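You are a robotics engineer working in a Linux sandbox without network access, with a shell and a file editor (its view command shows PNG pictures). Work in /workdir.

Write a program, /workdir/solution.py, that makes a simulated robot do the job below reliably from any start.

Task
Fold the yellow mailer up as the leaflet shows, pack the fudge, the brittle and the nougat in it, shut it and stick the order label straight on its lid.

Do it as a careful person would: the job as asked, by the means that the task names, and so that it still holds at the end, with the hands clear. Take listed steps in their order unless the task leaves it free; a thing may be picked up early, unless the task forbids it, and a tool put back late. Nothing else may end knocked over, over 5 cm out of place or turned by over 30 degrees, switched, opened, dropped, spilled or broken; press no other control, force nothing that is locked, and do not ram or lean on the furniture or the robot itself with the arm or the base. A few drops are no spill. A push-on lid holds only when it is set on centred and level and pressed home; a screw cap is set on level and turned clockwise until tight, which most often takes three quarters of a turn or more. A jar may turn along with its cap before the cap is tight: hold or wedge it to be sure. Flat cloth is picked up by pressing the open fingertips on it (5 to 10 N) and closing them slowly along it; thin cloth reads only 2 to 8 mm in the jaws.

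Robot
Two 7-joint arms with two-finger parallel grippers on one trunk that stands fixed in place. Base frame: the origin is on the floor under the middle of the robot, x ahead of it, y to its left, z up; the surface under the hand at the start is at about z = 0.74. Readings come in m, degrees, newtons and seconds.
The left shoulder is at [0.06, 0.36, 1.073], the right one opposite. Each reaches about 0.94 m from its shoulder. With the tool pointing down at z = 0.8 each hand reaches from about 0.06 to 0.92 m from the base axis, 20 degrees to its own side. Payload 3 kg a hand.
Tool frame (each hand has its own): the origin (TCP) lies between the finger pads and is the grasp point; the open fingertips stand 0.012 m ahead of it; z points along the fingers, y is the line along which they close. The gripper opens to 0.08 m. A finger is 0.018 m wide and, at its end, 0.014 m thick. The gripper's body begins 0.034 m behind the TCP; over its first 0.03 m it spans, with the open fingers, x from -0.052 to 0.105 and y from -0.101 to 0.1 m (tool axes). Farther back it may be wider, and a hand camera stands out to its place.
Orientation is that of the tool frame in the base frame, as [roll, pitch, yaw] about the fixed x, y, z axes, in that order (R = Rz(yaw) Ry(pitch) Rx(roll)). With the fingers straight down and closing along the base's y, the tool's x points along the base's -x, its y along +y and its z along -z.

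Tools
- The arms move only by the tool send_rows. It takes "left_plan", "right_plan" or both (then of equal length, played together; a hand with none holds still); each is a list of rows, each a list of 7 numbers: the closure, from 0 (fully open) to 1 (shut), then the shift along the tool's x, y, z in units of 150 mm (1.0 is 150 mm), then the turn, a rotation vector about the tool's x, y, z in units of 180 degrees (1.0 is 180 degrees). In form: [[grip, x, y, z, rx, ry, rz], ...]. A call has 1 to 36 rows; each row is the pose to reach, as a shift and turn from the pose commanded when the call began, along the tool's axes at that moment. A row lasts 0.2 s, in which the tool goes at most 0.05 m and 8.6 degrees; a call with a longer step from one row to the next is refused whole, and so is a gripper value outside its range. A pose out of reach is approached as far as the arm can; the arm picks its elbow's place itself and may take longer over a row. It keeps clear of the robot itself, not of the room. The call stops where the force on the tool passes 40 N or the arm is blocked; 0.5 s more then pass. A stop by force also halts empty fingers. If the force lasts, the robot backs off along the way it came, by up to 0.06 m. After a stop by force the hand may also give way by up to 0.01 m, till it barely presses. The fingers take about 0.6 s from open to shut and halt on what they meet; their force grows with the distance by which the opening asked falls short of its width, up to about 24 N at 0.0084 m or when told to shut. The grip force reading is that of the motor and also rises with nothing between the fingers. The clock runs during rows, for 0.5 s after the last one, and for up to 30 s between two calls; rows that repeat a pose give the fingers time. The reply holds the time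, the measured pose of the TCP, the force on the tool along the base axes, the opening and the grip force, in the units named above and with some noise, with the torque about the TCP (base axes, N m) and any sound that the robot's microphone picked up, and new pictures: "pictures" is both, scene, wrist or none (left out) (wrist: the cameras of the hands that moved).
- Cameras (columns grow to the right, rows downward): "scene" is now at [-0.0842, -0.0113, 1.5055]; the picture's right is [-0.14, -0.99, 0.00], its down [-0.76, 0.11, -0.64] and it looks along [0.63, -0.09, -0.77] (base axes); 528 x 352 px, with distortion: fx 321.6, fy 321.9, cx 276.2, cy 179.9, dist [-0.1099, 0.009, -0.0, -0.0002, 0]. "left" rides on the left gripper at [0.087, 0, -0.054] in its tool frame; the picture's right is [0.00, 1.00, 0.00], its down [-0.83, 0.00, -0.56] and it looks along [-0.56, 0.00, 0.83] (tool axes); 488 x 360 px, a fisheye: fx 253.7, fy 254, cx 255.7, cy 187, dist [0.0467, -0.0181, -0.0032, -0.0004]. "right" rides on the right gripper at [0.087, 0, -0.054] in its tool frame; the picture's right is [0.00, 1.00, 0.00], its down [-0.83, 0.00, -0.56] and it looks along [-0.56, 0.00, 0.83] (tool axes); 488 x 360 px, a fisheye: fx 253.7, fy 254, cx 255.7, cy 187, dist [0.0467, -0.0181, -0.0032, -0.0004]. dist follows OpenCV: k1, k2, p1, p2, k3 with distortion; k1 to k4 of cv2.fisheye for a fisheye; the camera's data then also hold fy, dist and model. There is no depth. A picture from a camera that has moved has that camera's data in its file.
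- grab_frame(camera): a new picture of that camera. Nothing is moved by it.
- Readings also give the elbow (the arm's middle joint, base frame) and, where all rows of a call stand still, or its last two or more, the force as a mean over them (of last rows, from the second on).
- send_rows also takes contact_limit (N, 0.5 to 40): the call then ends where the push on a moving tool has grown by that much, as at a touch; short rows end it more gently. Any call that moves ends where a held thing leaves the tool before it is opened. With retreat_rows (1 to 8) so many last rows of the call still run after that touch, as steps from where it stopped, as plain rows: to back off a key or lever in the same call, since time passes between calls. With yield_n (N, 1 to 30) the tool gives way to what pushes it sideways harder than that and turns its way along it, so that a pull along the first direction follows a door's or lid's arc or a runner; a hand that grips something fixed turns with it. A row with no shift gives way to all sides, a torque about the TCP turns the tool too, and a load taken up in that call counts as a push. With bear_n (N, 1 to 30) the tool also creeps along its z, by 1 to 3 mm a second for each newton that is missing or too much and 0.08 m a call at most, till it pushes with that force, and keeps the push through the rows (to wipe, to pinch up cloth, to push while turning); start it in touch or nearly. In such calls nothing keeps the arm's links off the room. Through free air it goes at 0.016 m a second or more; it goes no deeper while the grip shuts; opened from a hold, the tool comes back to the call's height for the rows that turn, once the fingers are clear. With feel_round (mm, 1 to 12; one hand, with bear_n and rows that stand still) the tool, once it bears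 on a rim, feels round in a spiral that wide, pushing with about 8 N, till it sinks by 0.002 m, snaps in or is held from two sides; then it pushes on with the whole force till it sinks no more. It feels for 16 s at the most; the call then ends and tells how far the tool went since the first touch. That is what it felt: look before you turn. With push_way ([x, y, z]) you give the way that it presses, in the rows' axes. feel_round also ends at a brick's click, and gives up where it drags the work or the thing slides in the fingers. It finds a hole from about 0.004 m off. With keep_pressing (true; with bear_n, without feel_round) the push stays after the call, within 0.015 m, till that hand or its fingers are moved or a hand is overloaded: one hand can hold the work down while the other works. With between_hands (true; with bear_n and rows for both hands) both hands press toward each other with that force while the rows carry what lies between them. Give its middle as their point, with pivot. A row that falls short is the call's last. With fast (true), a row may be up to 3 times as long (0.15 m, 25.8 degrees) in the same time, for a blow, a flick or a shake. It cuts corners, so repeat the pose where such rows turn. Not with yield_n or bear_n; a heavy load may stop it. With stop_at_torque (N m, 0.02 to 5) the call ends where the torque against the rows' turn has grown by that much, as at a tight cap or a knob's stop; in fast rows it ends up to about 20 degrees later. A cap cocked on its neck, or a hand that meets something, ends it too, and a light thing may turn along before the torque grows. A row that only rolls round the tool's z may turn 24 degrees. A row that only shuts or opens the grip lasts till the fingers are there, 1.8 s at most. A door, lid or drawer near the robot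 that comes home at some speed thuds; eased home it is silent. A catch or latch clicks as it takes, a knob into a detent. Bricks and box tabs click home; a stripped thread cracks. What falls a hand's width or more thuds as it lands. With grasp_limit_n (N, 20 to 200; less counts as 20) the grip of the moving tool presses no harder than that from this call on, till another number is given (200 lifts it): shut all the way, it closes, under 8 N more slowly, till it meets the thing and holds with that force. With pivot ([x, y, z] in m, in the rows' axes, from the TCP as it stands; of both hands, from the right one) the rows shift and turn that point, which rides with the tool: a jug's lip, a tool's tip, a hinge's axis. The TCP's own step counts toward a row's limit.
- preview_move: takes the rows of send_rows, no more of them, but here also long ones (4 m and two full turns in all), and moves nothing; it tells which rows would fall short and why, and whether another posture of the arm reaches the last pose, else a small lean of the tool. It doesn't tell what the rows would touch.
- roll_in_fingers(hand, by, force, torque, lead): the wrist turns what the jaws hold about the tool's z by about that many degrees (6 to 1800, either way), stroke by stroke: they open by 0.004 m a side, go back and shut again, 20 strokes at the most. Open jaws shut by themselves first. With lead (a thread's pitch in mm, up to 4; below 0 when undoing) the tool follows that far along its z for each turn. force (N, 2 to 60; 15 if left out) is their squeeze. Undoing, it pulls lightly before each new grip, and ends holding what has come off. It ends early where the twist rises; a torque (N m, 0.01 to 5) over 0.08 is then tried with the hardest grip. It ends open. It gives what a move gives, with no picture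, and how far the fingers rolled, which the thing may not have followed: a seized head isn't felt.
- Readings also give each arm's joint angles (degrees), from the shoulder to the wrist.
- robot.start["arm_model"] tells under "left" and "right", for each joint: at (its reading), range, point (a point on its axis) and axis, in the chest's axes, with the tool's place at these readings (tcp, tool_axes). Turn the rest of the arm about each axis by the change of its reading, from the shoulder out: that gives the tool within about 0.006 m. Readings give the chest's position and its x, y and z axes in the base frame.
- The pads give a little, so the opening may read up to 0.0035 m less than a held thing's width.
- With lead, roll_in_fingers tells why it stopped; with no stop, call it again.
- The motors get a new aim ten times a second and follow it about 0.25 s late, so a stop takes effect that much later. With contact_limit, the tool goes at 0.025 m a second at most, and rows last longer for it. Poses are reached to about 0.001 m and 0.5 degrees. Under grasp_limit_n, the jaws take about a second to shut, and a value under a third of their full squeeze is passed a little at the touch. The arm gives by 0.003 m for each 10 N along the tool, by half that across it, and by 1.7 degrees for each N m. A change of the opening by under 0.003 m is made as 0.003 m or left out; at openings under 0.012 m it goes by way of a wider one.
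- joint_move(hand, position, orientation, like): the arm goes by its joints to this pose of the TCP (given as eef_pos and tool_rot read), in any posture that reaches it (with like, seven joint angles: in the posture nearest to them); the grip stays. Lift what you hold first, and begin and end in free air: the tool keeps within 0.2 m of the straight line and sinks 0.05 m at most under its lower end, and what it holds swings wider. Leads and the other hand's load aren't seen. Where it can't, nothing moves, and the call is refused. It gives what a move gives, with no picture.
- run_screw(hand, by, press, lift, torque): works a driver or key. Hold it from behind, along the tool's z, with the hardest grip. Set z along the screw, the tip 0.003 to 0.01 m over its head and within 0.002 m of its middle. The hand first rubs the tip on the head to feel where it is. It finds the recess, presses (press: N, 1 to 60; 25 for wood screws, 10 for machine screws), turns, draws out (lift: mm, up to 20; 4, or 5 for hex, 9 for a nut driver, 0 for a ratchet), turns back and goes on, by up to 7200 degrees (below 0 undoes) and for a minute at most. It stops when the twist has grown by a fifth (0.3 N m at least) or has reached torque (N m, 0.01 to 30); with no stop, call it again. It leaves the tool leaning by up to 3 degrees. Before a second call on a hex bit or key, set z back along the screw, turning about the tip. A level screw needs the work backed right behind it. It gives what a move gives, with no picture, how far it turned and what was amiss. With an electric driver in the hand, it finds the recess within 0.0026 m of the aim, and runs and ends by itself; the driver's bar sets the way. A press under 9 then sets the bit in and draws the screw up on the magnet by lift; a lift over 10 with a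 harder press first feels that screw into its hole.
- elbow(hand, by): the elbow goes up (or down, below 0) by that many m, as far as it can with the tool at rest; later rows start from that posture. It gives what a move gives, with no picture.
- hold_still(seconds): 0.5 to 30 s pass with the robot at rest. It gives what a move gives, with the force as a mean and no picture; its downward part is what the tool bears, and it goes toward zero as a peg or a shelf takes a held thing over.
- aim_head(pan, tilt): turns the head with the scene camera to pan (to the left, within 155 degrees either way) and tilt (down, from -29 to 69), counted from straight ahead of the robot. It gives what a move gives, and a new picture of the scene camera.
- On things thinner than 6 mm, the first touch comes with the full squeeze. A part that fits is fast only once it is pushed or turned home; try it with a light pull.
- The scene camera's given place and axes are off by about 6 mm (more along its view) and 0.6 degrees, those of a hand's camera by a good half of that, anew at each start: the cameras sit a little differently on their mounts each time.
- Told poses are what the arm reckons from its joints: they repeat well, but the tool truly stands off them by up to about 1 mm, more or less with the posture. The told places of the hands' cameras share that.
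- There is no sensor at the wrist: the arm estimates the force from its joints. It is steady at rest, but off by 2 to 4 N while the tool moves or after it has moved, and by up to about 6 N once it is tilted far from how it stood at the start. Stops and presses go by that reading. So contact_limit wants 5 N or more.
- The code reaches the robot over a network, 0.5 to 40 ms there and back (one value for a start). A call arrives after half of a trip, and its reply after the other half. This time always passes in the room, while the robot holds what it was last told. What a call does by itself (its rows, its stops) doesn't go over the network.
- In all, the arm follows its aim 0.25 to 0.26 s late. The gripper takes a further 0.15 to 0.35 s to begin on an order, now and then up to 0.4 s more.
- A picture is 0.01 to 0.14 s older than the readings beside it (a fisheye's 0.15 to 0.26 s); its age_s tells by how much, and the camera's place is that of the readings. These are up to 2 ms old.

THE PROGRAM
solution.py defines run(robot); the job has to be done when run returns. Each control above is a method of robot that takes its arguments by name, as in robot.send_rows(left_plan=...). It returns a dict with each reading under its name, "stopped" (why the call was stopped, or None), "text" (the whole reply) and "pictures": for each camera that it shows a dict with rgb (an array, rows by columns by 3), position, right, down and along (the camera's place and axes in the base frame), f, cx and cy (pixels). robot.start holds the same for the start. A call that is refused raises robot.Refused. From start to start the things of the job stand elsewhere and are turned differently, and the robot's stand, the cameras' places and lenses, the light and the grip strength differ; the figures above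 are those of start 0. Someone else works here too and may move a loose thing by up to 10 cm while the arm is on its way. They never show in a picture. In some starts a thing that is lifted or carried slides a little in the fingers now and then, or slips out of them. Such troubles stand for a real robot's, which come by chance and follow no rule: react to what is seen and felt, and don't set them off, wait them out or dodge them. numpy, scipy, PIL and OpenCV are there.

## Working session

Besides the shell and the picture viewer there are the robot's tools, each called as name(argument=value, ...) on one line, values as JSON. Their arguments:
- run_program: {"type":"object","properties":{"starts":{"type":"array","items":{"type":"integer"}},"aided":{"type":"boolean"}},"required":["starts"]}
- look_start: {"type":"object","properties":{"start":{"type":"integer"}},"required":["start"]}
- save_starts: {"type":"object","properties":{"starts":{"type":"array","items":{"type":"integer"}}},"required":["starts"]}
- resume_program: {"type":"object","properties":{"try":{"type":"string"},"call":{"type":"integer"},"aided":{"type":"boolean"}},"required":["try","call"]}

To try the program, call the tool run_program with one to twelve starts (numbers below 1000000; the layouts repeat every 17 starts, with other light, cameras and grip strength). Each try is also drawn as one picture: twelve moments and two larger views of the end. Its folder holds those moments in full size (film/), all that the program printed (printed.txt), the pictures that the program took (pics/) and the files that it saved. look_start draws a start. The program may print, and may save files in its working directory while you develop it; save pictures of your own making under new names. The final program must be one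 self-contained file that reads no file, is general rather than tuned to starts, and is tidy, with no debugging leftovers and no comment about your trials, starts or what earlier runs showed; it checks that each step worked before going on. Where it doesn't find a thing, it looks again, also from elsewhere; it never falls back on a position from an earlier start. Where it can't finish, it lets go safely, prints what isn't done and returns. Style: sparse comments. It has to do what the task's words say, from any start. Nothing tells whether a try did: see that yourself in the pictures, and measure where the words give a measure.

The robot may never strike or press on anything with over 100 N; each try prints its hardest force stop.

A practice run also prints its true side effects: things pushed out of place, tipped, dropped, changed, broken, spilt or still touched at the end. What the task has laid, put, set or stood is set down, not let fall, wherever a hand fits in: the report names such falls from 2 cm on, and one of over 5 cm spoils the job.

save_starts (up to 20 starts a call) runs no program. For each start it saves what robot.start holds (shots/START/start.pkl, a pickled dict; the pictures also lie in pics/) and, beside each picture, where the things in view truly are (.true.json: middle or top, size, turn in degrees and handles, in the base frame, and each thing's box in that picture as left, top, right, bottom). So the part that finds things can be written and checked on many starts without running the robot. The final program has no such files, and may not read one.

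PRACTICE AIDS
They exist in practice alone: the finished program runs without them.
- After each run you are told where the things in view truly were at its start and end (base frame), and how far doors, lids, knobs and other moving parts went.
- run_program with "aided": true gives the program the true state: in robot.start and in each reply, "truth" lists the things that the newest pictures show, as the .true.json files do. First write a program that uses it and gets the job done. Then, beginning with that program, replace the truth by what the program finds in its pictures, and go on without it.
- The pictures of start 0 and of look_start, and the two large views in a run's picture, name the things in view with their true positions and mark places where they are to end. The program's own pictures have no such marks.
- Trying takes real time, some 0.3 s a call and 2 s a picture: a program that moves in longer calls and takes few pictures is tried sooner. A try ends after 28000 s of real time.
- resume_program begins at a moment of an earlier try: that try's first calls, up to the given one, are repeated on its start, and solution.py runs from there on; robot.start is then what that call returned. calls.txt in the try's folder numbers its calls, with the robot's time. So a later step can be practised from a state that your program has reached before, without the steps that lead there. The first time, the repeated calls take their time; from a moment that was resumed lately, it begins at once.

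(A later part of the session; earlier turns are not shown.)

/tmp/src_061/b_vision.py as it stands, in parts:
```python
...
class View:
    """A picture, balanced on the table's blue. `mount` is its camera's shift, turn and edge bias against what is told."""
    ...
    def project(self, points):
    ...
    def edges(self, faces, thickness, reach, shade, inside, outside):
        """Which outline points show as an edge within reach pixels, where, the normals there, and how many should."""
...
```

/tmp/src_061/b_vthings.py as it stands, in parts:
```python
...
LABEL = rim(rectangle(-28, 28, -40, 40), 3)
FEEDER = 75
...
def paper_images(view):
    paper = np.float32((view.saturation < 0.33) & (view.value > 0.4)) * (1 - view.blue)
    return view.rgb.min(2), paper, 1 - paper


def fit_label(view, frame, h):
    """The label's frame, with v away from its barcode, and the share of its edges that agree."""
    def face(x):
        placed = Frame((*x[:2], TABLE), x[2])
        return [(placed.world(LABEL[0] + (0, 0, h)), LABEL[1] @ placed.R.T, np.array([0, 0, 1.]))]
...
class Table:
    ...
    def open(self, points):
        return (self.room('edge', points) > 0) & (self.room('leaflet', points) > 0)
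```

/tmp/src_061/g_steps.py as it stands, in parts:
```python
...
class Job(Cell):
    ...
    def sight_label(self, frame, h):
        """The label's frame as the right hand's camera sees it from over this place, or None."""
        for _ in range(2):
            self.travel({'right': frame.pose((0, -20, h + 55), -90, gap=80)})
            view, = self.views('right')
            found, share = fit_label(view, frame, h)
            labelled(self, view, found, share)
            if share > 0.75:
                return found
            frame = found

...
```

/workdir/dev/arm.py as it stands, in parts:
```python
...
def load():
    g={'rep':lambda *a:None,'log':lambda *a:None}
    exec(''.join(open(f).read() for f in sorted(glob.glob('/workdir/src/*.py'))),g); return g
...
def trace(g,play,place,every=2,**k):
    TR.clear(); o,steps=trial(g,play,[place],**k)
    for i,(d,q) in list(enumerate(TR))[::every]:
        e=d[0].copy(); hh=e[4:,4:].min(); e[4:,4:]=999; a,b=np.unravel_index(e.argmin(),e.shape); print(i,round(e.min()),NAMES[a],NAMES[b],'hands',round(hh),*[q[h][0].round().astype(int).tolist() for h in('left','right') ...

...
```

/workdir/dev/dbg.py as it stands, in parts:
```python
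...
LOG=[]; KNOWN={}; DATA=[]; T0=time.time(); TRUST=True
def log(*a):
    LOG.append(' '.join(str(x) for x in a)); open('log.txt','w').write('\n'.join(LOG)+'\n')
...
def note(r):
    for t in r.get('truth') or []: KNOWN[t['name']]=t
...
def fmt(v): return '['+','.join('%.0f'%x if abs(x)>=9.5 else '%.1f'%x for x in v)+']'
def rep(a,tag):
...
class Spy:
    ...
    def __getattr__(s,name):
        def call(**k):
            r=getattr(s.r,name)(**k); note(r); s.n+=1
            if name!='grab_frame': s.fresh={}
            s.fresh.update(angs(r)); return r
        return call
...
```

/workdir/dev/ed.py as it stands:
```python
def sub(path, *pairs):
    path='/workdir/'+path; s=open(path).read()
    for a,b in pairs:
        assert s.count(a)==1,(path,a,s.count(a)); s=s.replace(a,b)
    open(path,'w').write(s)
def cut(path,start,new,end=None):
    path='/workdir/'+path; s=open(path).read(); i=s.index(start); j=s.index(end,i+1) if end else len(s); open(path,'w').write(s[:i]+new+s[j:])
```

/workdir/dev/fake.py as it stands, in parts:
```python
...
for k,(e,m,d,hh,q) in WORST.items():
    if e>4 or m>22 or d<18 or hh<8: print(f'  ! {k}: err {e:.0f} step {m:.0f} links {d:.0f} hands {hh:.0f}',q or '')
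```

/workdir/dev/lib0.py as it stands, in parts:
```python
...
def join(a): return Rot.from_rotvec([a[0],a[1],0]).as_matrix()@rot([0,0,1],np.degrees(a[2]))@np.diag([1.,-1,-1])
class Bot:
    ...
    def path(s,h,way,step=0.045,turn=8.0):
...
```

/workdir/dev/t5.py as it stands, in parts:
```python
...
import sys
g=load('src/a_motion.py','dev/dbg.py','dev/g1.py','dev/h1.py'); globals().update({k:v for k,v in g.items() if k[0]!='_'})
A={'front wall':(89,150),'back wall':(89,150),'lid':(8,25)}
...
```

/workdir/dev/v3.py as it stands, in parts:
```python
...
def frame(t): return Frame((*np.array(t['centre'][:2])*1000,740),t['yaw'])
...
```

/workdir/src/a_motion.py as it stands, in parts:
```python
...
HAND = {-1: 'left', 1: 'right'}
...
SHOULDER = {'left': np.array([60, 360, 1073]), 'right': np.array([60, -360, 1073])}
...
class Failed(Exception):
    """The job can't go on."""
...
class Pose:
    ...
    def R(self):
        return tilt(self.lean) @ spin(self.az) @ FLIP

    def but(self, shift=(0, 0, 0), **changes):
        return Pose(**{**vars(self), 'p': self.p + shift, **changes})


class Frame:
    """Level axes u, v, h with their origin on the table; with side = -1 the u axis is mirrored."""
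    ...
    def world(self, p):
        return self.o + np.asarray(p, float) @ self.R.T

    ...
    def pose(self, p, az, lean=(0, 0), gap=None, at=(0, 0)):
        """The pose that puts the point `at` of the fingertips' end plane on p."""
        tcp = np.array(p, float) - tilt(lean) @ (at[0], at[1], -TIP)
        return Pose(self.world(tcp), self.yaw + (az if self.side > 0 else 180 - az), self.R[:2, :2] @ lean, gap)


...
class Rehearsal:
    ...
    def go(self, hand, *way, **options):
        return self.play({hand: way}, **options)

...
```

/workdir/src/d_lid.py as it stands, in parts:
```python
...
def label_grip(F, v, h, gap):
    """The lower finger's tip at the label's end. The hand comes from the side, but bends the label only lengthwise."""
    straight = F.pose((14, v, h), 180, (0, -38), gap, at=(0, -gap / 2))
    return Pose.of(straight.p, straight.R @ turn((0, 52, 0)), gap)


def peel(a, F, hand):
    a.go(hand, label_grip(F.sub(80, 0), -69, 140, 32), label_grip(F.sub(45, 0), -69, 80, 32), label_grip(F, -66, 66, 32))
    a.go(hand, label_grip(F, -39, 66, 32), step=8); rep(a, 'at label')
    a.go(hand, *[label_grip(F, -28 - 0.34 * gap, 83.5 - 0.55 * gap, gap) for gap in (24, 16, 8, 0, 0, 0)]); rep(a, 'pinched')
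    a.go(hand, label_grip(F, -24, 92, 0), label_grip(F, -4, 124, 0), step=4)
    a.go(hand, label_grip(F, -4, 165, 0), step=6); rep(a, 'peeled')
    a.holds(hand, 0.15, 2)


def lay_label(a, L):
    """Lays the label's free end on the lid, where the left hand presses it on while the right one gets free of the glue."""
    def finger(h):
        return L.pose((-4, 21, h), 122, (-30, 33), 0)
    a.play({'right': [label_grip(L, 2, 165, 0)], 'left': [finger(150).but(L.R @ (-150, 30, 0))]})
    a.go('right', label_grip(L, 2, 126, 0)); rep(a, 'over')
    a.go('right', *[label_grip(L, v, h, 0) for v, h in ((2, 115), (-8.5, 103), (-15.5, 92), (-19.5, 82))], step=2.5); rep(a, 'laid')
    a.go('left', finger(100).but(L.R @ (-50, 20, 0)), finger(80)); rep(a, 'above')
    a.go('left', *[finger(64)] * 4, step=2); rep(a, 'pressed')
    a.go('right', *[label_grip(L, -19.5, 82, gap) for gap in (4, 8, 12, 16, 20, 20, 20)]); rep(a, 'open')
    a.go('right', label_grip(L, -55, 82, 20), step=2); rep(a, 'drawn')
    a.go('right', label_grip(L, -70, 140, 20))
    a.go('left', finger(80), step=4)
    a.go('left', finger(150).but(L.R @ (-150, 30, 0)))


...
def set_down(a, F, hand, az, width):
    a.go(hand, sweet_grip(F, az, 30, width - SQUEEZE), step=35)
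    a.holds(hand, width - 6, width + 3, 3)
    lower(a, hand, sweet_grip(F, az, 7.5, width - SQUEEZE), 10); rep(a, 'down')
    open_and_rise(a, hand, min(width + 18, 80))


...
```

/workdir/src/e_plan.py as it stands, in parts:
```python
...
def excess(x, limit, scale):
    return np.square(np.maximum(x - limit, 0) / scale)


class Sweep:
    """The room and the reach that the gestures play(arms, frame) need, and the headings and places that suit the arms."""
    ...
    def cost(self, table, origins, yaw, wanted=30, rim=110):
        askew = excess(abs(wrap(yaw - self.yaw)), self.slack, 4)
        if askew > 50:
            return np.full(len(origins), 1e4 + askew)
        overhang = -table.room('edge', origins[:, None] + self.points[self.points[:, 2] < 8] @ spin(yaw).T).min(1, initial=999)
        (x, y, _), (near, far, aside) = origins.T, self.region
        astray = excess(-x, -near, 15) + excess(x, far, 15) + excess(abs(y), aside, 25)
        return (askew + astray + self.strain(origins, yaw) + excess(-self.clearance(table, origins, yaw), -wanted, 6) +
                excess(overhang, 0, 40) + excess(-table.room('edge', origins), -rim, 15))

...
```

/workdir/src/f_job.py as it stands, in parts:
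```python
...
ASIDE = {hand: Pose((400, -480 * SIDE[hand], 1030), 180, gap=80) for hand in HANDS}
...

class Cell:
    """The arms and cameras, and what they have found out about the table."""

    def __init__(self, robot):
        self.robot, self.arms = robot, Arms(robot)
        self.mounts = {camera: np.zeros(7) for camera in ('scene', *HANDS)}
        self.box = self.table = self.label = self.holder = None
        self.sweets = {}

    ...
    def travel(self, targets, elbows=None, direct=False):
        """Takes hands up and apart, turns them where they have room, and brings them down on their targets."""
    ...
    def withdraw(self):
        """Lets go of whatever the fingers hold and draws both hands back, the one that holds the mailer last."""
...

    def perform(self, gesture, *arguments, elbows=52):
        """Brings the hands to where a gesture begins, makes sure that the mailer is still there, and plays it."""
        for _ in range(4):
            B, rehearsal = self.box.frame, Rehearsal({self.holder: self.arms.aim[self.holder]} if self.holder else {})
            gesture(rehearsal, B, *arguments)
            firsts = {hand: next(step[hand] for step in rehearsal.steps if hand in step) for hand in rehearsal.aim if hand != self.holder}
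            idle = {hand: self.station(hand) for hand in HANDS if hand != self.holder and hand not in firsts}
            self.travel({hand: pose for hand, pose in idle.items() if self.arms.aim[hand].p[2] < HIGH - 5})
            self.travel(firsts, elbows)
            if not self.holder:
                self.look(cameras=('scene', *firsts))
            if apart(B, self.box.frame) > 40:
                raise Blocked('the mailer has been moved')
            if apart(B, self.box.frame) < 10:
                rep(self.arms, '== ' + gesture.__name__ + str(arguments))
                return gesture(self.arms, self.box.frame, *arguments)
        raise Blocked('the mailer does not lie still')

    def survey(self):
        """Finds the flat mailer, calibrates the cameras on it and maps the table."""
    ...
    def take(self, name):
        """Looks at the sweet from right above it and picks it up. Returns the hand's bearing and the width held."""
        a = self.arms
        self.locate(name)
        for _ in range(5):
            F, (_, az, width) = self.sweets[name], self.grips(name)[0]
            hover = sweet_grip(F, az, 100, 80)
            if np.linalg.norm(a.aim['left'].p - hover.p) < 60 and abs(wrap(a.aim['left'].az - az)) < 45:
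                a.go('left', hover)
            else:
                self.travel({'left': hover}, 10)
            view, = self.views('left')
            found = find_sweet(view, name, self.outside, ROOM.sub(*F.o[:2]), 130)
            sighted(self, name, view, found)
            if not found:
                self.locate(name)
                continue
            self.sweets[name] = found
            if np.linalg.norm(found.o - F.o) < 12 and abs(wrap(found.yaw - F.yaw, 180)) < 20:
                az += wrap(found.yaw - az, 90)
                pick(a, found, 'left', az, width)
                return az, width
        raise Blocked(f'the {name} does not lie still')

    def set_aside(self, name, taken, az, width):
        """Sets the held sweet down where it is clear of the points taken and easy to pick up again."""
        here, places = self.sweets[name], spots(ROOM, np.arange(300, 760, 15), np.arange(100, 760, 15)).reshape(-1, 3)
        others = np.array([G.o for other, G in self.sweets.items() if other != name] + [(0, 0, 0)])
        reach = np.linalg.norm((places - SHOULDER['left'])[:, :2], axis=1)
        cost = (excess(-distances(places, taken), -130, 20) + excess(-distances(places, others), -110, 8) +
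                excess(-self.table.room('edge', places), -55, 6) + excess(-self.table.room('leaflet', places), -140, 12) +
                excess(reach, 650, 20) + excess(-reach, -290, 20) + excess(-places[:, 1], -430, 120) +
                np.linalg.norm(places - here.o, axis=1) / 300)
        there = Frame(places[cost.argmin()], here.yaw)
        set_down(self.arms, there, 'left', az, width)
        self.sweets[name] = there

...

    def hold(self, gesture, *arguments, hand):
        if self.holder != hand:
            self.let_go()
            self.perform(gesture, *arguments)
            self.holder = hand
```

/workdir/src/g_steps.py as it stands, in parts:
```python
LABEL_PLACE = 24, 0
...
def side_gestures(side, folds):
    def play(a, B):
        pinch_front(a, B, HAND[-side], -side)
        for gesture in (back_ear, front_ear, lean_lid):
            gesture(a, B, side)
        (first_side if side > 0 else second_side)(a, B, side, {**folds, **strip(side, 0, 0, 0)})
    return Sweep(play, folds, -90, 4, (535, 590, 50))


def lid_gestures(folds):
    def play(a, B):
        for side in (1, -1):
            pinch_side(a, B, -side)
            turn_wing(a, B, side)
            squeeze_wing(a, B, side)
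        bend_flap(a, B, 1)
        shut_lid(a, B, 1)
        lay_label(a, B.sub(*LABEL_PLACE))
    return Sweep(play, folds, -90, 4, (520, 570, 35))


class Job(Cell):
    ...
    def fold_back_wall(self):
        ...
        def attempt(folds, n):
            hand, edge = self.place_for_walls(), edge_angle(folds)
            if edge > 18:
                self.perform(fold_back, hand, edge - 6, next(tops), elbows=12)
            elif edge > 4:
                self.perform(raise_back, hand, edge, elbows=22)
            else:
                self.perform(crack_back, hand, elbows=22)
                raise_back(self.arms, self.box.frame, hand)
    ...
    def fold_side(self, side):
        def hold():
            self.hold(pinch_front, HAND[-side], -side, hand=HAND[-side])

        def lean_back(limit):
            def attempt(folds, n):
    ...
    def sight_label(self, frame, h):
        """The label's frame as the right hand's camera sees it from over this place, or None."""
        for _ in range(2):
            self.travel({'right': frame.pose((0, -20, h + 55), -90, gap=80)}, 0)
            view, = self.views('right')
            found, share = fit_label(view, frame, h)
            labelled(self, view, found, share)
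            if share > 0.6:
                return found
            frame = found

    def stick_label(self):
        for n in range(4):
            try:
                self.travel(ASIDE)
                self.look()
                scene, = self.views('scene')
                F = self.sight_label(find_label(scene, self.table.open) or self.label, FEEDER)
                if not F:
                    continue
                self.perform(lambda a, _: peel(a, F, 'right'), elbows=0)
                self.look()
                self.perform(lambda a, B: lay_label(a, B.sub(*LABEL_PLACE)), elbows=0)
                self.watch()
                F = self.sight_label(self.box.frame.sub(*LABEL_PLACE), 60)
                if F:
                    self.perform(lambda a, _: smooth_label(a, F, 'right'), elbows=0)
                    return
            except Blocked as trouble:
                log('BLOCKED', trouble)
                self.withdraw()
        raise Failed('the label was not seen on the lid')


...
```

```bash
cd /workdir; python - <<'EOF'
exec(open('dev/ed.py').read())
sub('src/d_lid.py',
("    a.go(hand, label_grip(F.sub(80, 0), -69, 140, 32), label_grip(F.sub(45, 0), -69, 80, 32), label_grip(F, -66, 66, 32))\n",
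 "    before = label_grip(F, -54, 80, 32)\n    a.go(hand, before.but((0, 0, 50), lean=0.3 * before.lean), before, label_grip(F, -54, 66, 32))\n"))
sub('src/e_plan.py',("excess(-x, -near, 15) + excess(x, far, 15) + excess(abs(y), aside, 25)","excess(-x, -near, 10) + excess(x, far, 20) + excess(abs(y), aside, 45)"))
sub('src/f_job.py',
("def perform(self, gesture, *arguments, elbows=52):","def perform(self, gesture, *arguments, elbows=38):"),
("def hold(self, gesture, *arguments, hand):","def hold(self, gesture, *arguments, hand, elbows=38):"),
("            self.perform(gesture, *arguments)\n","            self.perform(gesture, *arguments, elbows=elbows)\n"),
("self.travel({'left': hover}, 10)","self.travel({'left': hover}, elbows_for('left', F))"),
("excess(-reach, -290, 20)","excess(-reach, -350, 20)"),
("class Cell:","""def elbows_for(hand, frame):
    \"\"\"Close to the shoulder, an arm needs its elbow out.\"\"\"
    return np.interp(np.linalg.norm((frame.o - SHOULDER[hand])[:2]), (440, 520), (40, 0))


class Cell:"""))
sub('src/g_steps.py',
("return Sweep(play, folds, -90, 4, (535, 590, 50))","return Sweep(play, folds, -90, 4, (535, 570, 35))"),
("return Sweep(play, folds, -90, 4, (520, 570, 35))","return Sweep(play, folds, -90, 4, (535, 570, 35))"),
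("hand, edge, elbows=22)","hand, edge, elbows=12)"),("crack_back, hand, elbows=22)","crack_back, hand, elbows=12)"),
("-side, hand=HAND[-side])\n\n        def lean_back","-side, hand=HAND[-side], elbows=52)\n\n        def lean_back"),
("frame.pose((0, -20, h + 55), -90, gap=80)}, 0)","frame.pose((0, 40, h + 60), -90, gap=80)}, elbows_for('right', frame))"),
("peel(a, F, 'right'), elbows=0)","peel(a, F, 'right'), elbows=elbows_for('right', F))"))
s=open('dev/fake.py').read().replace("if e>4 or m>22 or d<18 or hh<8","if e>9 or m>22 or d<22 or hh<0")
open('dev/fake.py','w').write(s)
EOF
cat > fk <<'EOF'
#!/bin/bash
cd /workdir; R=${R:-061}; f(){ for s in "$@"; do echo "== $s: $(python dev/fake.py /workdir/runs/${R}_start$s/cell0.pkl 2>&1 | sed -E 's/rt=[0-9]+ //; s/ now [0-9.]+//; s/plan //; s/None //g; s/\(.(left|right)., -?1\) //' | awk '/^  !/{printf "\n%s",$0;next}{printf "%s ",$0}')"; done; }
a=("$@"); n=$(( ($#+1)/2 )); f ${a[@]:0:n} > /tmp/f1 & f ${a[@]:n} > /tmp/f2; wait; cat /tmp/f1 /tmp/f2
EOF
chmod +x fk; ./mk; ./fk 0 1 2 3 4 6 7 8 9 11 12 13
```

```text
== 0: 11 [648,-94,13] left 0.0 n b f 18 [543,26,-89] 0.0 f b n  time 849 joint moves 33 
  ! crack_back 11: err 3 step 7 links 20 hands 42 
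== 1: 12 [543,85,-164] right 0.0 f b 14 [543,70,-86] 0.6 f f b n  time 851 joint moves 34 
  ! take nougat 36: err 21 step 27 links 64 hands 103 l[-15,12,10,167,-44,2.7,-11][366,324,778]
== 2: 15 [548,-91,-14] left 0.0 b n f 13 [548,-31,-86] 0.0 f b n  time 869 joint moves 35 
  ! pinch_front 17: err 19 step 15 links 187 hands 153 l[-53,7.6,92,138,-7.8,41,-40][439,43,966]
  ! take fudge 36: err 13 step 18 links 111 hands 96 l[-54,7.9,42,161,-23,14,30][420,400,815]
== 3: 7 [644,42,-163] right 0.0 12 [569,117,-97] 4.1 n f 6 [569,42,-91] 0.0 f b n  time 842 joint moves 32 
  ! back_ear 18: err 3 step 7 links 16 hands 38 
  ! first_side 22: err 2 step 8 links 22 hands 13 
== 4: 15 [585,93,168] right 0.0 17 [540,33,-96] 0.2 n 3 [540,3.1,-90] 0.0 f b n  time 854 joint moves 35 
  ! crack_back 10: err 44 step 13 links 30 hands 42 r[-60,-18,76,139,34,47,-86][521,-208,974]
== 6: 11 [587,4.1,-16] left 0.0 f n 14 [542,49,-94] 0.1 f 2 [557,34,-88] 0.0 f b n  time 874 joint moves 34 
  ! pinch_front 16: err 11 step 21 links 253 hands 248 l[-84,12,111,149,-11,34,-58][445,138,926]
  ! take brittle 39: err 25 step 20 links 57 hands 68 l[-54,7.5,44,162,-23,13,-27][417,384,815]
== 7: 5 [624,-112,9.2] left 0.0 f b n 17 [564,-37,-87] 0.0 f b n  time 828 joint moves 30 
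== 8: 3 [536,82,162] right 0.3 n f 18 [536,157,-96] 7.7 n 9 [536,37,-90] 0.0 5 [536,97,-84] 6.5 f b n  time 859 joint moves 33 
  ! take fudge 2: err 26 step 20 links 458 hands 562 l[-39,7.4,44,162,-23,13,17][411,294,815]
  ! back_ear 17: err 3 step 7 links 3 hands 38 
  ! first_side 21: err 2 step 8 links 10 hands 13 
  ! take brittle 37: err 28 step 23 links 68 hands 69 l[-57,6.4,45,164,-22,13,-21][408,399,815]
  ! to pinch_side 45: err 9 step 19 links 91 hands 162 l[-28,-0.4,50,155,-25,14,51][471,186,892]
  ! to <lambda> 55: err 13 step 8 links 358 hands 415 r[23,1.0,2.5,128,-0.1,51,119][536,-133,1005]
== 9: 2 [623,-1.9,-166] right 0.0 14 [563,73,-88] 0.7 b f n 4 [563,28,-88] 0.0 f b n  time 845 joint moves 33 
== 11: 9 [582,-13,14] left 0.0 f n 19 [552,32,-94] 0.0 2 [552,17,-88] 0.0 f b b n  time 863 joint moves 32 
== 12: 4 [608,-67,11] left 0.0 b n 17 [548,8.1,-85] 0.0 f b n  time 809 joint moves 28 
  ! pinch_front 12: err 11 step 27 links 159 hands 164 l[-69,2.9,105,145,2.2,32,-52][437,80,926]
  ! take fudge 31: err 21 step 20 links 100 hands 96 l[-41,7.4,43,162,-23,13,-86][414,309,815]
== 13: 15 [508,-46,-8.6] left 0.0 b n 13 [523,-46,-81] 5.5 2 [538,-31,-87] 0.0 f b n  time 872 joint moves 38 
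  ! take fudge 37: err 64 step 30 links 109 hands 96 l[-4.4,7.8,5.2,174,-27,-1.5,61][342,354,778]
  ! to <lambda> 56: err 10 step 6 links 439 hands 550 r[-39,-27,20,174,38,45,-6.5][308,-431,889]
  ! to <lambda> 58: err 3 step 10 links 18 hands 106 
```

```bash
cd /workdir; python - <<'EOF'
exec(open('dev/ed.py').read())
sub('src/f_job.py',("self.travel({'left': hover}, elbows_for('left', F))","self.travel({'left': hover}, 12)"))
EOF
cat > dev/j2.py <<'EOF'
def run(robot):
    job=Job(Spy(robot)); job.survey(); a=job.arms
    name=min(job.sweets,key=lambda n:np.linalg.norm((job.sweets[n].o-SHOULDER['left'])[:2])); log(name,fmt(job.sweets[name].o))
    try:
        az,w=job.take(name); rep(a,'== taken'); set_down(a,job.sweets[name],'left',az,w); rep(a,'== set')
    except Blocked as e: log('BLOCKED',e); job.withdraw()
    try:
        job.travel(ASIDE)
        F=job.sight_label(job.label,FEEDER); rep(a,'== sighted')
        job.perform(lambda a,_:peel(a,F,'right'),elbows=elbows_for('right',F)); rep(a,'== peeled')
        job.travel({'right':label_grip(Frame((550,0,740),-90),2,165,0)},0); rep(a,'== there'); a.robot.grab_frame(camera='scene'); log(KNOWN['order label'])
    except Blocked as e: log('BLOCKED',e)
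EOF
./mk dev/j2.py
```

```text
(no output)
```

run_program(starts=[1,9,13], aided=true)

```text
start 1: the program ran to its end; ended at 71 s after 56 calls; force stops 0; side effects: sw label is still touched; picture: runs/065_start1/film.png
truly, at the start (base frame, m): yellow mailer middle [0.448, 0.045, 0.741], turned -98.0 degrees; fudge middle [0.524, 0.357, 0.748], turned -118.0 degrees; yellow mailer inside top [0.452, 0.044, 0.743], turned -98.0 degrees; brittle middle [0.658, 0.246, 0.748], turned -119.0 degrees; nougat middle [0.367, 0.327, 0.748], turned 128.0 degrees; order label middle [0.411, -0.335, 0.815], turned -90.0 degrees; yellow mailer left inner wall middle [0.474, 0.236, 0.741], turned to 0.0 degrees (shut 90.0, open 0.0); yellow mailer left wall top middle [0.47, 0.204, 0.741], turned to 0.0 degrees (shut 90.0, open 0.0); yellow mailer left outer wall middle [0.466, 0.172, 0.741], turned to -0.0 degrees (shut 90.0, open 0.0); yellow mailer left back ear middle [0.551, 0.153, 0.741], turned to 0.0 degrees (shut 90.0, open 0.0); yellow mailer right lid wing middle [0.609, -0.087, 0.741], turned to 0.0 degrees (shut 90.0, open 0.0); yellow mailer right back ear middle [0.519, -0.087, 0.741], turned to 0.0 degrees (shut 90.0, open 0.0); yellow mailer left front ear middle [0.378, 0.176, 0.741], turned to -0.0 degrees (shut 90.0, open 0.0); yellow mailer lid middle [0.622, 0.021, 0.741], turned to -0.0 degrees (shut 90.0, open 0.0); yellow mailer left lid wing middle [0.638, 0.129, 0.741], turned to 0.0 degrees (shut 90.0, open 0.0); yellow mailer tuck flap middle [0.705, 0.01, 0.741], turned to -0.0 degrees (shut 90.0, open 0.0)
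truly, at the end (base frame, m): yellow mailer middle [0.448, 0.045, 0.741], turned -98.0 degrees; fudge middle [0.524, 0.357, 0.748], turned -118.0 degrees; yellow mailer inside top [0.452, 0.044, 0.743], turned -98.0 degrees; brittle middle [0.658, 0.246, 0.748], turned -119.0 degrees; nougat middle [0.368, 0.328, 0.748], turned 129.0 degrees; order label middle [0.568, -0.001, 0.882], turned -90.0 degrees; yellow mailer back wall middle [0.536, 0.033, 0.741], turned to -0.0 degrees (shut 90.0, open 0.0); yellow mailer right back ear middle [0.519, -0.087, 0.741], turned to 0.0 degrees (shut 90.0, open 0.0); yellow mailer lid middle [0.622, 0.021, 0.741], turned to -0.0 degrees (shut 90.0, open 0.0); yellow mailer right lid wing middle [0.609, -0.087, 0.741], turned to 0.0 degrees (shut 90.0, open 0.0); yellow mailer right outer wall middle [0.431, -0.082, 0.741], turned to -0.0 degrees (shut 90.0, open 0.0); yellow mailer right wall top middle [0.427, -0.115, 0.741], turned to 0.0 degrees (shut 90.0, open 0.0); yellow mailer tuck flap middle [0.705, 0.01, 0.741], turned to -0.0 degrees (shut 90.0, open 0.0); yellow mailer left back ear middle [0.551, 0.153, 0.741], turned to 0.0 degrees (shut 90.0, open 0.0); yellow mailer left lid wing middle [0.638, 0.129, 0.741], turned to 0.0 degrees (shut 90.0, open 0.0); yellow mailer right inner wall middle [0.423, -0.147, 0.741], turned to 0.0 degrees (shut 90.0, open 0.0)
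truly, parts that move: yellow mailer left inner wall turns from 90 (shut) to 0 (open) degrees: 0 at the start, 0 to 0 on the way, 0 at the end; yellow mailer left wall top turns from 90 (shut) to 0 (open) degrees: 0 at the start, 0 to 0 on the way, 0 at the end; yellow mailer left outer wall turns from 90 (shut) to 0 (open) degrees: -0 at the start, -0 to -0 on the way, -0 at the end; yellow mailer left back ear turns from 90 (shut) to 0 (open) degrees: 0 at the start, 0 to 0 on the way, 0 at the end; yellow mailer right lid wing turns from 90 (shut) to 0 (open) degrees: 0 at the start, 0 to 0 on the way, 0 at the end; yellow mailer right back ear turns from 90 (shut) to 0 (open) degrees: 0 at the start, 0 to 0 on the way, 0 at the end; yellow mailer left front ear turns from 90 (shut) to 0 (open) degrees: -0 at the start, -0 to -0 on the way, -0 at the end; yellow mailer lid turns from 90 (shut) to 0 (open) degrees: -0 at the start, -0 to -0 on the way, -0 at the end

start 9: the program crashed; ended at 50 s after 43 calls; force stops 0; side effects: none; picture: runs/065_start9/film.png
truly, at the start (base frame, m): yellow mailer middle [0.629, -0.001, 0.741], turned -172.0 degrees; fudge middle [0.499, 0.239, 0.748], turned 129.0 degrees; yellow mailer inside top [0.629, -0.005, 0.743], turned -172.0 degrees; brittle middle [0.656, 0.316, 0.748], turned -70.0 degrees; nougat middle [0.496, 0.387, 0.748], turned 102.0 degrees; order label middle [0.46, -0.359, 0.815], turned -112.0 degrees; yellow mailer right back ear middle [0.522, -0.105, 0.741], turned to 0.0 degrees (shut 90.0, open 0.0); yellow mailer right lid wing middle [0.547, -0.192, 0.741], turned to 0.0 degrees (shut 90.0, open 0.0); yellow mailer right outer wall middle [0.502, -0.02, 0.741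], turned to -0.0 degrees (shut 90.0, open 0.0); yellow mailer back wall middle [0.642, -0.089, 0.741], turned to -0.0 degrees (shut 90.0, open 0.0); yellow mailer right wall top middle [0.469, -0.025, 0.741], turned to 0.0 degrees (shut 90.0, open 0.0); yellow mailer right inner wall middle [0.437, -0.029, 0.741], turned to 0.0 degrees (shut 90.0, open 0.0); yellow mailer lid middle [0.654, -0.175, 0.741], turned to -0.0 degrees (shut 90.0, open 0.0); yellow mailer right front ear middle [0.496, 0.068, 0.741], turned to -0.0 degrees (shut 90.0, open 0.0); yellow mailer tuck flap middle [0.666, -0.257, 0.741], turned to -0.0 degrees (shut 90.0, open 0.0); yellow mailer front wall middle [0.616, 0.086, 0.741], turned to 0.0 degrees (shut 90.0, open 0.0)
truly, at the end (base frame, m): yellow mailer middle [0.629, -0.001, 0.741], turned -172.0 degrees; fudge middle [0.499, 0.239, 0.748], turned 129.0 degrees; yellow mailer inside top [0.629, -0.005, 0.743], turned -172.0 degrees; brittle middle [0.656, 0.316, 0.748], turned -70.0 degrees; nougat middle [0.497, 0.387, 0.748], turned 102.0 degrees; order label middle [0.46, -0.359, 0.815], turned -112.0 degrees; label feeder middle [0.5, -0.376, 0.777], turned -112.0 degrees; yellow mailer right lid wing middle [0.547, -0.192, 0.741], turned to 0.0 degrees (shut 90.0, open 0.0); yellow mailer tuck flap middle [0.666, -0.257, 0.741], turned to -0.0 degrees (shut 90.0, open 0.0); yellow mailer lid middle [0.654, -0.175, 0.741], turned to -0.0 degrees (shut 90.0, open 0.0); yellow mailer right back ear middle [0.522, -0.105, 0.741], turned to 0.0 degrees (shut 90.0, open 0.0); yellow mailer back wall middle [0.642, -0.089, 0.741], turned to -0.0 degrees (shut 90.0, open 0.0); yellow mailer left lid wing middle [0.762, -0.16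, 0.741], turned to 0.0 degrees (shut 90.0, open 0.0); yellow mailer right inner wall middle [0.437, -0.029, 0.741], turned to 0.0 degrees (shut 90.0, open 0.0); yellow mailer right wall top middle [0.469, -0.025, 0.741], turned to 0.0 degrees (shut 90.0, open 0.0); yellow mailer right outer wall middle [0.502, -0.02, 0.741], turned to -0.0 degrees (shut 90.0, open 0.0)
truly, parts that move: yellow mailer right back ear turns from 90 (shut) to 0 (open) degrees: 0 at the start, 0 to 0 on the way, 0 at the end; yellow mailer right lid wing turns from 90 (shut) to 0 (open) degrees: 0 at the start, 0 to 0 on the way, 0 at the end; yellow mailer right outer wall turns from 90 (shut) to 0 (open) degrees: -0 at the start, -0 to -0 on the way, -0 at the end; yellow mailer back wall turns from 90 (shut) to 0 (open) degrees: -0 at the start, -0 to -0 on the way, -0 at the end; yellow mailer right wall top turns from 90 (shut) to 0 (open) degrees: 0 at the start, 0 to 0 on the way, 0 at the end; yellow mailer right inner wall turns from 90 (shut) to 0 (open) degrees: 0 at the start, 0 to 0 on the way, 0 at the end; yellow mailer lid turns from 90 (shut) to 0 (open) degrees: -0 at the start, -0 to -0 on the way, -0 at the end; yellow mailer right front ear turns from 90 (shut) to 0 (open) degrees: -0 at the start, -0 to -0 on the way, -0 at the end
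Traceback (most recent call last):
  File "solution.py", line 1744, in run
    job.perform(lambda a,_:peel(a,F,'right'),elbows=elbows_for('right',F)); rep(a,'== peeled')
                                                    ~~~~~~~~~~^^^^^^^^^^^
  File "solution.py", line 1149, in elbows_for
    return np.interp(np.linalg.norm((frame.o - SHOULDER[hand])[:2]), (440, 520), (40, 0))
                                     ^^^^^^^
AttributeError: 'NoneType' object has no attribute 'o'

start 13: the program ran to its end; ended at 75 s after 56 calls; force stops 0; side effects: sw label is still touched; picture: runs/065_start13/film.png
truly, at the start (base frame, m): yellow mailer middle [0.513, -0.006, 0.741], turned -80.0 degrees; fudge middle [0.341, 0.352, 0.748], turned -143.0 degrees; yellow mailer inside top [0.517, -0.006, 0.743], turned -80.0 degrees; brittle middle [0.439, 0.277, 0.748], turned 96.0 degrees; nougat middle [0.618, 0.277, 0.748], turned 159.0 degrees; order label middle [0.351, -0.399, 0.815], turned -67.0 degrees; yellow mailer left inner wall middle [0.48, 0.184, 0.741], turned to 0.0 degrees (shut 90.0, open 0.0); yellow mailer left wall top middle [0.485, 0.152, 0.741], turned to 0.0 degrees (shut 90.0, open 0.0); yellow mailer left outer wall middle [0.491, 0.12, 0.741], turned to -0.0 degrees (shut 90.0, open 0.0); yellow mailer right inner wall middle [0.546, -0.197, 0.741], turned to 0.0 degrees (shut 90.0, open 0.0); yellow mailer left back ear middle [0.578, 0.128, 0.741], turned to 0.0 degrees (shut 90.0, open 0.0); yellow mailer right wall top middle [0.54, -0.165, 0.741], turned to 0.0 degrees (shut 90.0, open 0.0); yellow mailer right back ear middle [0.619, -0.111, 0.741], turned to 0.0 degrees (shut 90.0, open 0.0); leaflet middle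 [0.803, 0.344, 0.873], turned -89.0 degrees; yellow mailer right outer wall middle [0.534, -0.133, 0.741], turned to -0.0 degrees (shut 90.0, open 0.0); yellow mailer left front ear middle [0.406, 0.098, 0.741], turned to -0.0 degrees (shut 90.0, open 0.0)
truly, at the end (base frame, m): yellow mailer middle [0.513, -0.006, 0.741], turned -80.0 degrees; fudge middle [0.341, 0.352, 0.748], turned -143.0 degrees; yellow mailer inside top [0.517, -0.006, 0.743], turned -80.0 degrees; brittle middle [0.439, 0.277, 0.748], turned 96.0 degrees; nougat middle [0.618, 0.277, 0.748], turned 159.0 degrees; order label middle [0.568, -0.002, 0.883], turned -90.0 degrees; yellow mailer back wall middle [0.6, 0.009, 0.741], turned to -0.0 degrees (shut 90.0, open 0.0); yellow mailer right outer wall middle [0.534, -0.133, 0.741], turned to -0.0 degrees (shut 90.0, open 0.0); yellow mailer front wall middle [0.426, -0.021, 0.741], turned to 0.0 degrees (shut 90.0, open 0.0); yellow mailer right back ear middle [0.619, -0.111, 0.741], turned to 0.0 degrees (shut 90.0, open 0.0); yellow mailer left outer wall middle [0.491, 0.12, 0.741], turned to -0.0 degrees (shut 90.0, open 0.0); yellow mailer lid middle [0.686, 0.023, 0.741], turned to -0.0 degrees (shut 90.0, open 0.0); yellow mailer left back ear middle [0.578, 0.128, 0.741], turned to 0.0 degrees (shut 90.0, open 0.0); yellow mailer right wall top middle [0.54, -0.165, 0.741], turned to 0.0 degrees (shut 90.0, open 0.0); yellow mailer right front ear middle [0.447, -0.141, 0.741], turned to -0.0 degrees (shut 90.0, open 0.0); yellow mailer right lid wing middle [0.705, -0.084, 0.741], turned to 0.0 degrees (shut 90.0, open 0.0)
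truly, parts that move: yellow mailer left inner wall turns from 90 (shut) to 0 (open) degrees: 0 at the start, 0 to 0 on the way, 0 at the end; yellow mailer left wall top turns from 90 (shut) to 0 (open) degrees: 0 at the start, 0 to 0 on the way, 0 at the end; yellow mailer left outer wall turns from 90 (shut) to 0 (open) degrees: -0 at the start, -0 to -0 on the way, -0 at the end; yellow mailer right inner wall turns from 90 (shut) to 0 (open) degrees: 0 at the start, 0 to 0 on the way, 0 at the end; yellow mailer left back ear turns from 90 (shut) to 0 (open) degrees: 0 at the start, 0 to 0 on the way, 0 at the end; yellow mailer right wall top turns from 90 (shut) to 0 (open) degrees: 0 at the start, 0 to 0 on the way, 0 at the end; yellow mailer right back ear turns from 90 (shut) to 0 (open) degrees: 0 at the start, 0 to 0 on the way, 0 at the end; yellow mailer right outer wall turns from 90 (shut) to 0 (open) degrees: -0 at the start, -0 to -0 on the way, -0 at the end
```

```bash
cd /workdir; for s in 1 9 13; do P=1 W=300 ./lg $s; done
```

```text
/workdir/runs/065_start1
survey 13.4 1.0 [-0.6,0.5,0.2] [-1.0,-1.0,5.0]
nougat [366,324,740]
sweet#2 nougat [-0.2,-1.1,1.0]
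gripped 30.0  <448,45 y-98 t0>  L[-269,-118,20] F[-0.9,0.3,-0.1] g38.0/7 R[153,81,220] F[2.0,0.5,-0.5] g80.0/0
== taken 31.0  <448,45 y-98 t0>  L[-269,-119,42] F[-0.7,0.3,-3.7] g38.0/7 R[153,81,220] F[2.1,1.4,-0.6] g80.0/0 l[7,9,-1,170,0,1,-45] r[30,2,-2,134,0,44,-62]
down 33.3  <448,45 y-98 t0>  L[-269,-118,20] F[0.2,0.4,-0.8] g38.0/7 R[153,81,220] F[2.0,0.9,-0.7] g80.0/0
== set 35.4  <448,45 y-98 t0>  L[-269,-119,105] F[1.2,0.4,-1.6] g58.0/0 R[153,80,220] F[-1.0,0.6,-1.4] g80.0/0 l[7,-8,-1,172,-1,16,-44] r[30,2,-1,134,0,44,-62]
label#3 share=0.76 [-0.2,0.4,0.1] [382,15,8.0]
== sighted 45.9  <448,45 y-98 t0>  R[371,54,147] F[0.7,1.7,1.2] g80.0/0 l[-13,-31,-6,155,-4,56,-16] r[-26,-6,32,158,7,28,-6]
look#4 call 46 t=53.4 share=1.00 [-0.1,1.6,0.3]
== <lambda>() 53.4  <448,45 y-98 t0>  R[402,-30,149] F[1.7,-0.9,-1.0] g32.4/0 l[-13,-31,-6,155,-4,56,-16] r[-22,-24,27,174,58,32,23]
at label 56.8  <448,45 y-98 t0>  R[400,-15,85] F[3.4,3.9,0.3] g32.4/0
pinched 58.6  <448,45 y-98 t0>  R[400,-14,96] F[1.2,7.1,10] g0.4/21
peeled 63.6  <448,45 y-98 t0>  R[397,7.5,175] F[4.0,2.1,-0.6] g0.4/21
== peeled 63.6  <448,45 y-98 t0>  R[397,7.5,175] F[4.0,2.1,-0.6] g0.4/21 l[-13,-31,-6,155,-4,56,-16] r[-26,-10,4,165,80,63,-17]
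== there 70.5  <448,45 y-98 t0>  R[45,104,175] F[4.0,0.8,-1.9] g0.4/21 l[-13,-31,-6,155,-4,56,-16] r[-103,-22,134,132,128,46,-4]
{'name': 'order label', 'centre': [0.569, -0.001, 0.882], 'size': [0.056, 0.08, 0.0], 'yaw': -90.0, 'tilt': 55, 'foot_top_z': [0.849, 0.914]}
/workdir/runs/065_start9
survey 13.9 0.99 [0.9,-0.3,0.3] [-0.2,-2.2,2.0]
nougat [492,387,740]
sweet#2 nougat [-1.2,-0.8,0.0]
gripped 30.8  <629,-1 y-172 t0>  L[77,-402,19] F[-1.3,-0.1,0.6] g37.6/12 R[95,182,220] F[-0.4,0.2,-0.5] g80.0/0
== taken 31.7  <629,-1 y-172 t0>  L[77,-402,42] F[-1.8,0.3,-0.4] g37.6/11 R[95,182,220] F[-0.8,-0.6,-0.9] g80.0/0 l[-5,19,1,148,-2,13,-80] r[29,5,-11,130,1,45,-72]
down 33.9  <629,-1 y-172 t0>  L[77,-402,20] F[-2.6,-0.4,0.3] g37.6/12 R[95,182,220] F[-0.6,-0.5,-0.8] g80.0/0
== set 36.2  <629,-1 y-172 t0>  L[77,-402,105] F[-0.6,1.5,-0.5] g57.5/0 R[95,182,220] F[-1.3,0.1,0.5] g80.0/0 l[-6,8,3,149,-1,22,-81] r[29,5,-11,130,1,45,-72]
label#3 share=0.53 [-0.6,0.6,0.1] [217,330,60]
label#4 share=0.45 [-0.5,0.5,-0.0] [217,330,60]
== sighted 49.6  <629,-1 y-172 t0>  R[182,351,147] F[-0.1,-0.5,1.3] g80.0/0 l[-16,-30,-4,155,-2,56,-18] r[-34,1,32,149,-1,30,21]
/workdir/runs/065_start13
survey 12.5 1.0 [-0.2,-0.3,-0.6] [-2.9,-4.2,2.0]
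fudge [342,354,740]
sweet#2 fudge [-1.8,0.1,-1.0]
gripped 31.8  <513,-6 y-80 t0>  L[-383,-106,19] F[-0.7,1.3,0.6] g37.4/14 R[145,17,220] F[0.7,-0.6,-0.3] g80.0/0
== taken 32.7  <513,-6 y-80 t0>  L[-383,-106,42] F[-1.1,0.7,-0.2] g37.4/14 R[145,17,220] F[0.5,-0.9,0.1] g80.0/0 l[-86,-34,112,165,89,31,-22] r[20,7,4,128,0,46,-66]
down 35.0  <513,-6 y-80 t0>  L[-383,-106,20] F[0.5,0.5,1.5] g37.4/14 R[145,17,220] F[0.6,-0.9,0.1] g80.0/0
== set 37.2  <513,-6 y-80 t0>  L[-384,-106,104] F[0.1,0.8,0.5] g58.2/0 R[145,17,220] F[-0.3,-1.4,-0.5] g80.0/0 l[-59,-37,82,171,71,39,-8] r[20,7,4,128,0,46,-66]
label#3 share=0.64 [-1.4,1.4,-0.6] [360,-223,13]
== sighted 47.0  <513,-6 y-80 t0>  R[347,-193,147] F[1.1,0.0,-0.5] g80.0/0 l[-64,-41,43,154,30,62,-44] r[-14,-17,12,170,8,27,-34]
look#4 call 46 t=54.1 share=1.00 [0.8,0.1,-0.3]
== <lambda>() 54.1  <513,-6 y-80 t0>  R[382,-272,150] F[0.1,0.3,-1.5] g32.0/0 l[-64,-41,43,154,30,63,-44] r[-51,-30,34,174,48,49,-10]
at label 57.6  <513,-6 y-80 t0>  R[379,-256,85] F[0.8,-0.6,1.2] g32.0/0
pinched 59.3  <513,-6 y-80 t0>  R[379,-258,95] F[0.7,3.7,6.9] g0.3/35
peeled 64.4  <513,-6 y-80 t0>  R[374,-235,174] F[-0.2,-0.6,-1.1] g0.3/36
== peeled 64.4  <513,-6 y-80 t0>  R[374,-235,174] F[-0.2,-0.6,-1.1] g0.3/36 l[-64,-41,43,154,30,62,-44] r[-58,-3,20,156,48,78,-23]
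== there 75.1  <513,-6 y-80 t0>  R[14,30,174] F[-0.8,0.3,-0.6] g0.3/35 l[-64,-41,43,154,30,62,-44] r[34,16,-3,130,126,36,-13]
{'name': 'order label', 'centre': [0.567, -0.002, 0.883], 'size': [0.056, 0.08, 0.0], 'yaw': -90.0, 'tilt': 55, 'foot_top_z': [0.85, 0.916]}
```

```bash
cd /workdir; tail -12 runs/065_start1/calls.txt; tail -8 runs/065_start13/calls.txt; cat > dev/lb.py <<'EOF'
import sys,pickle,glob; sys.path.insert(0,'/workdir/dev')
from arm import load
g=load(); globals().update(g)
ims=[]
for f in sys.argv[1:]:
    d=pickle.load(open(f,'rb')); v=View(*d['views'][0]); t=d['known']['order label']; h=t['centre'][2]*1000-740
    F=Frame((t['centre'][0]*1000,t['centre'][1]*1000,740),t['yaw']); F2,share=fit_label(v,F.sub(3,-3,3),h)
    im=np.ascontiguousarray(v.picture['rgb']).copy(); face=[(F2.world(LABEL[0]+(0,0,h)),LABEL[1]@F2.R.T,np.array([0,0,1.]))]
    k,at,ac,due=v.edges(face,0,3,*paper_images(v)); P=v.project(face[0][0]); im=cv2.resize(im,None,fx=2,fy=2)
    for i,p in enumerate(P): cv2.circle(im,tuple(np.int32(p*2)),1,(0,255,0) if i in k else (255,0,0),-1)
    print(share,len(k),due.sum(),len(P)); ims.append(im[100:620,190:790])
cv2.imwrite('/workdir/v/a.png',np.hstack(ims)[...,::-1])
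EOF
python dev/lb.py runs/065_start9/look003.pkl runs/065_start13/look003.pkl
```

```text
44 53.4 s hold_still
45 53.4 s grab_frame
46 53.5 s grab_frame
47 55.9 s send_rows
48 56.8 s send_rows
49 58.6 s send_rows
50 61.7 s send_rows
51 63.6 s send_rows
52 66.0 s send_rows
53 68.0 s send_rows
54 70.5 s send_rows
55 70.5 s grab_frame
49 59.3 s send_rows
50 62.4 s send_rows
51 64.4 s send_rows
52 66.7 s send_rows
53 68.4 s send_rows
54 72.8 s joint_move
55 75.1 s send_rows
56 75.1 s grab_frame
0.532608695652174 49 92 92
0.6413043478260869 59 92 92
```

View /workdir/v/a.png

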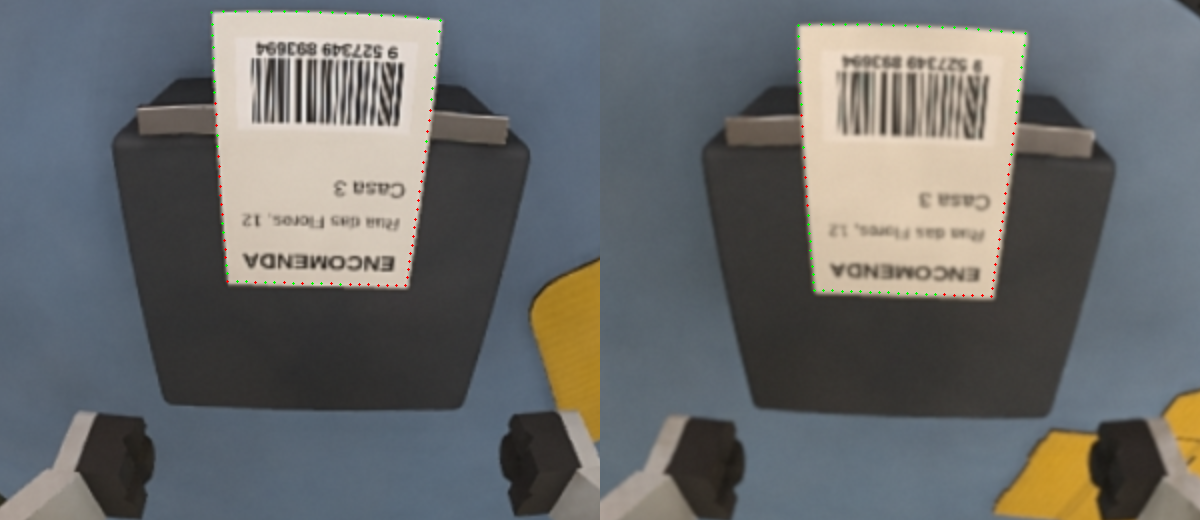

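```bash
cd /workdir; sed -i 's/(view.saturation < 0.33) \& (view.value > 0.4))/(view.saturation < 0.33) \& (view.value > 0.62))/' src/b_vthings.py; fs=$(python - <<'EOF'
import glob,pickle
print(' '.join(f for f in sorted(glob.glob('/workdir/runs/0[56][0-9]*/look*.pkl')) if ('059_start14' in f or '065' in f) and pickle.load(open(f,'rb'))['kind']=='label'))
EOF
); echo $fs; python dev/lb.py $fs; cd dev; cat > w3.py <<'EOF'
from arm import *
g=load()
for o in (-30,-15,0,8,15,30):
    trace(g,lambda a,B:g['lay_label'](a,B.sub(24,0)),(550,24,-90),every=60,out3={'left':o,'right':o})
EOF
python w3.py
```

```text
/workdir/runs/059_start14/look049.pkl /workdir/runs/059_start14/look050.pkl /workdir/runs/059_start14/look052.pkl /workdir/runs/059_start14/look057.pkl /workdir/runs/059_start14/look058.pkl /workdir/runs/059_start14/look060.pkl /workdir/runs/059_start14/look061.pkl /workdir/runs/059_start14/look063.pkl /workdir/runs/059_start14/look064.pkl /workdir/runs/065_start1/look003.pkl /workdir/runs/065_start13/look003.pkl /workdir/runs/065_start9/look003.pkl /workdir/runs/065_start9/look004.pkl
0.9456521739130435 87 92 92
0.9565217391304348 88 92 92
0.967391304347826 89 92 92
0.25 21 78 92
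0.29333333333333333 25 74 92
0.08536585365853659 6 81 92
0.04878048780487805 4 83 92
0.07317073170731707 5 86 92
0.024691358024691357 1 80 92
0.9347826086956522 86 92 92
0.9456521739130435 87 92 92
0.9456521739130435 87 92 92
0.9456521739130435 87 92 92
0 204 l5c hand2 hands 147 [26, 37, -20, 96, 44, 87, -159] [31, 16, 0, 130, 126, 36, -14]
0 207 l5c hand2 hands 147 [17, 35, -9, 96, 38, 84, -156] [15, 17, 18, 130, 126, 32, -17]
0 210 l5c hand2 hands 147 [6, 35, 4, 97, 32, 81, -152] [-6, 21, 39, 128, 126, 26, -23]
0 212 l5c cam hands 147 [0, 35, 11, 97, 28, 79, -150] [-11, 23, 44, 128, 126, 25, -25]
0 212 l5c cam hands 147 [-6, 36, 18, 97, 25, 78, -148] [-42, 74, 81, 138, 32, -30, 30]
0 214 l5c cam hands 147 [-17, 39, 31, 98, 17, 76, -143] [-42, 73, 80, 139, 30, -30, 32]
```

```bash
cd /workdir; python - <<'EOF'
exec(open('dev/ed.py').read())
sub('src/g_steps.py',("if share > 0.6:","if share > 0.75:"),("lay_label(a, B.sub(*LABEL_PLACE)), elbows=0)","lay_label(a, B.sub(*LABEL_PLACE)), elbows=-20)"))
sub('dev/dbg.py',("            r=getattr(s.r,name)(**k); note(r); s.n+=1\n","            r=getattr(s.r,name)(**k); note(r); s.n+=1\n            if r.get('time_s',0)>CAP and not hasattr(Spy,'capped'): Spy.capped=1; raise Failed('cap')\n"),
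("LOG=[];","CAP=1150; LOG=[];"))
EOF
./mk; ./fk 0 1 8 9; rm -rf /tmp/src_066; cp -r src /tmp/src_066
```

```text
== 0: 11 [648,-94,13] left 0.0 n b f 18 [543,26,-89] 0.0 f b n  time 843 joint moves 31 
  ! crack_back 11: err 3 step 7 links 20 hands 42 
== 1: 12 [543,85,-164] right 0.0 f b 14 [543,70,-86] 0.6 f f b n  time 840 joint moves 30 
== 8: 3 [536,82,162] right 0.3 n f 18 [536,157,-96] 7.7 n 9 [536,37,-90] 0.0 5 [536,97,-84] 6.5 f b n  time 853 joint moves 31 
  ! back_ear 17: err 3 step 7 links 3 hands 38 
  ! first_side 21: err 2 step 8 links 10 hands 13 
  ! to pinch_side 45: err 9 step 19 links 91 hands 162 l[-28,-0.4,50,155,-25,14,51][471,186,892]
  ! to <lambda> 55: err 13 step 8 links 358 hands 415 r[23,1.0,2.5,128,-0.1,51,119][536,-133,1005]
== 9: 2 [623,-1.9,-166] right 0.0 14 [563,73,-88] 0.7 b f n 4 [563,28,-88] 0.0 f b n  time 837 joint moves 30 
```

```bash
cd /workdir; sed -i 's/hand, edge, elbows=12)/hand, edge, elbows=18)/; s/crack_back, hand, elbows=12)/crack_back, hand, elbows=18)/' src/g_steps.py; ./mk; rm -rf /tmp/src_066; cp -r src /tmp/src_066
```

```text
(no output)
```

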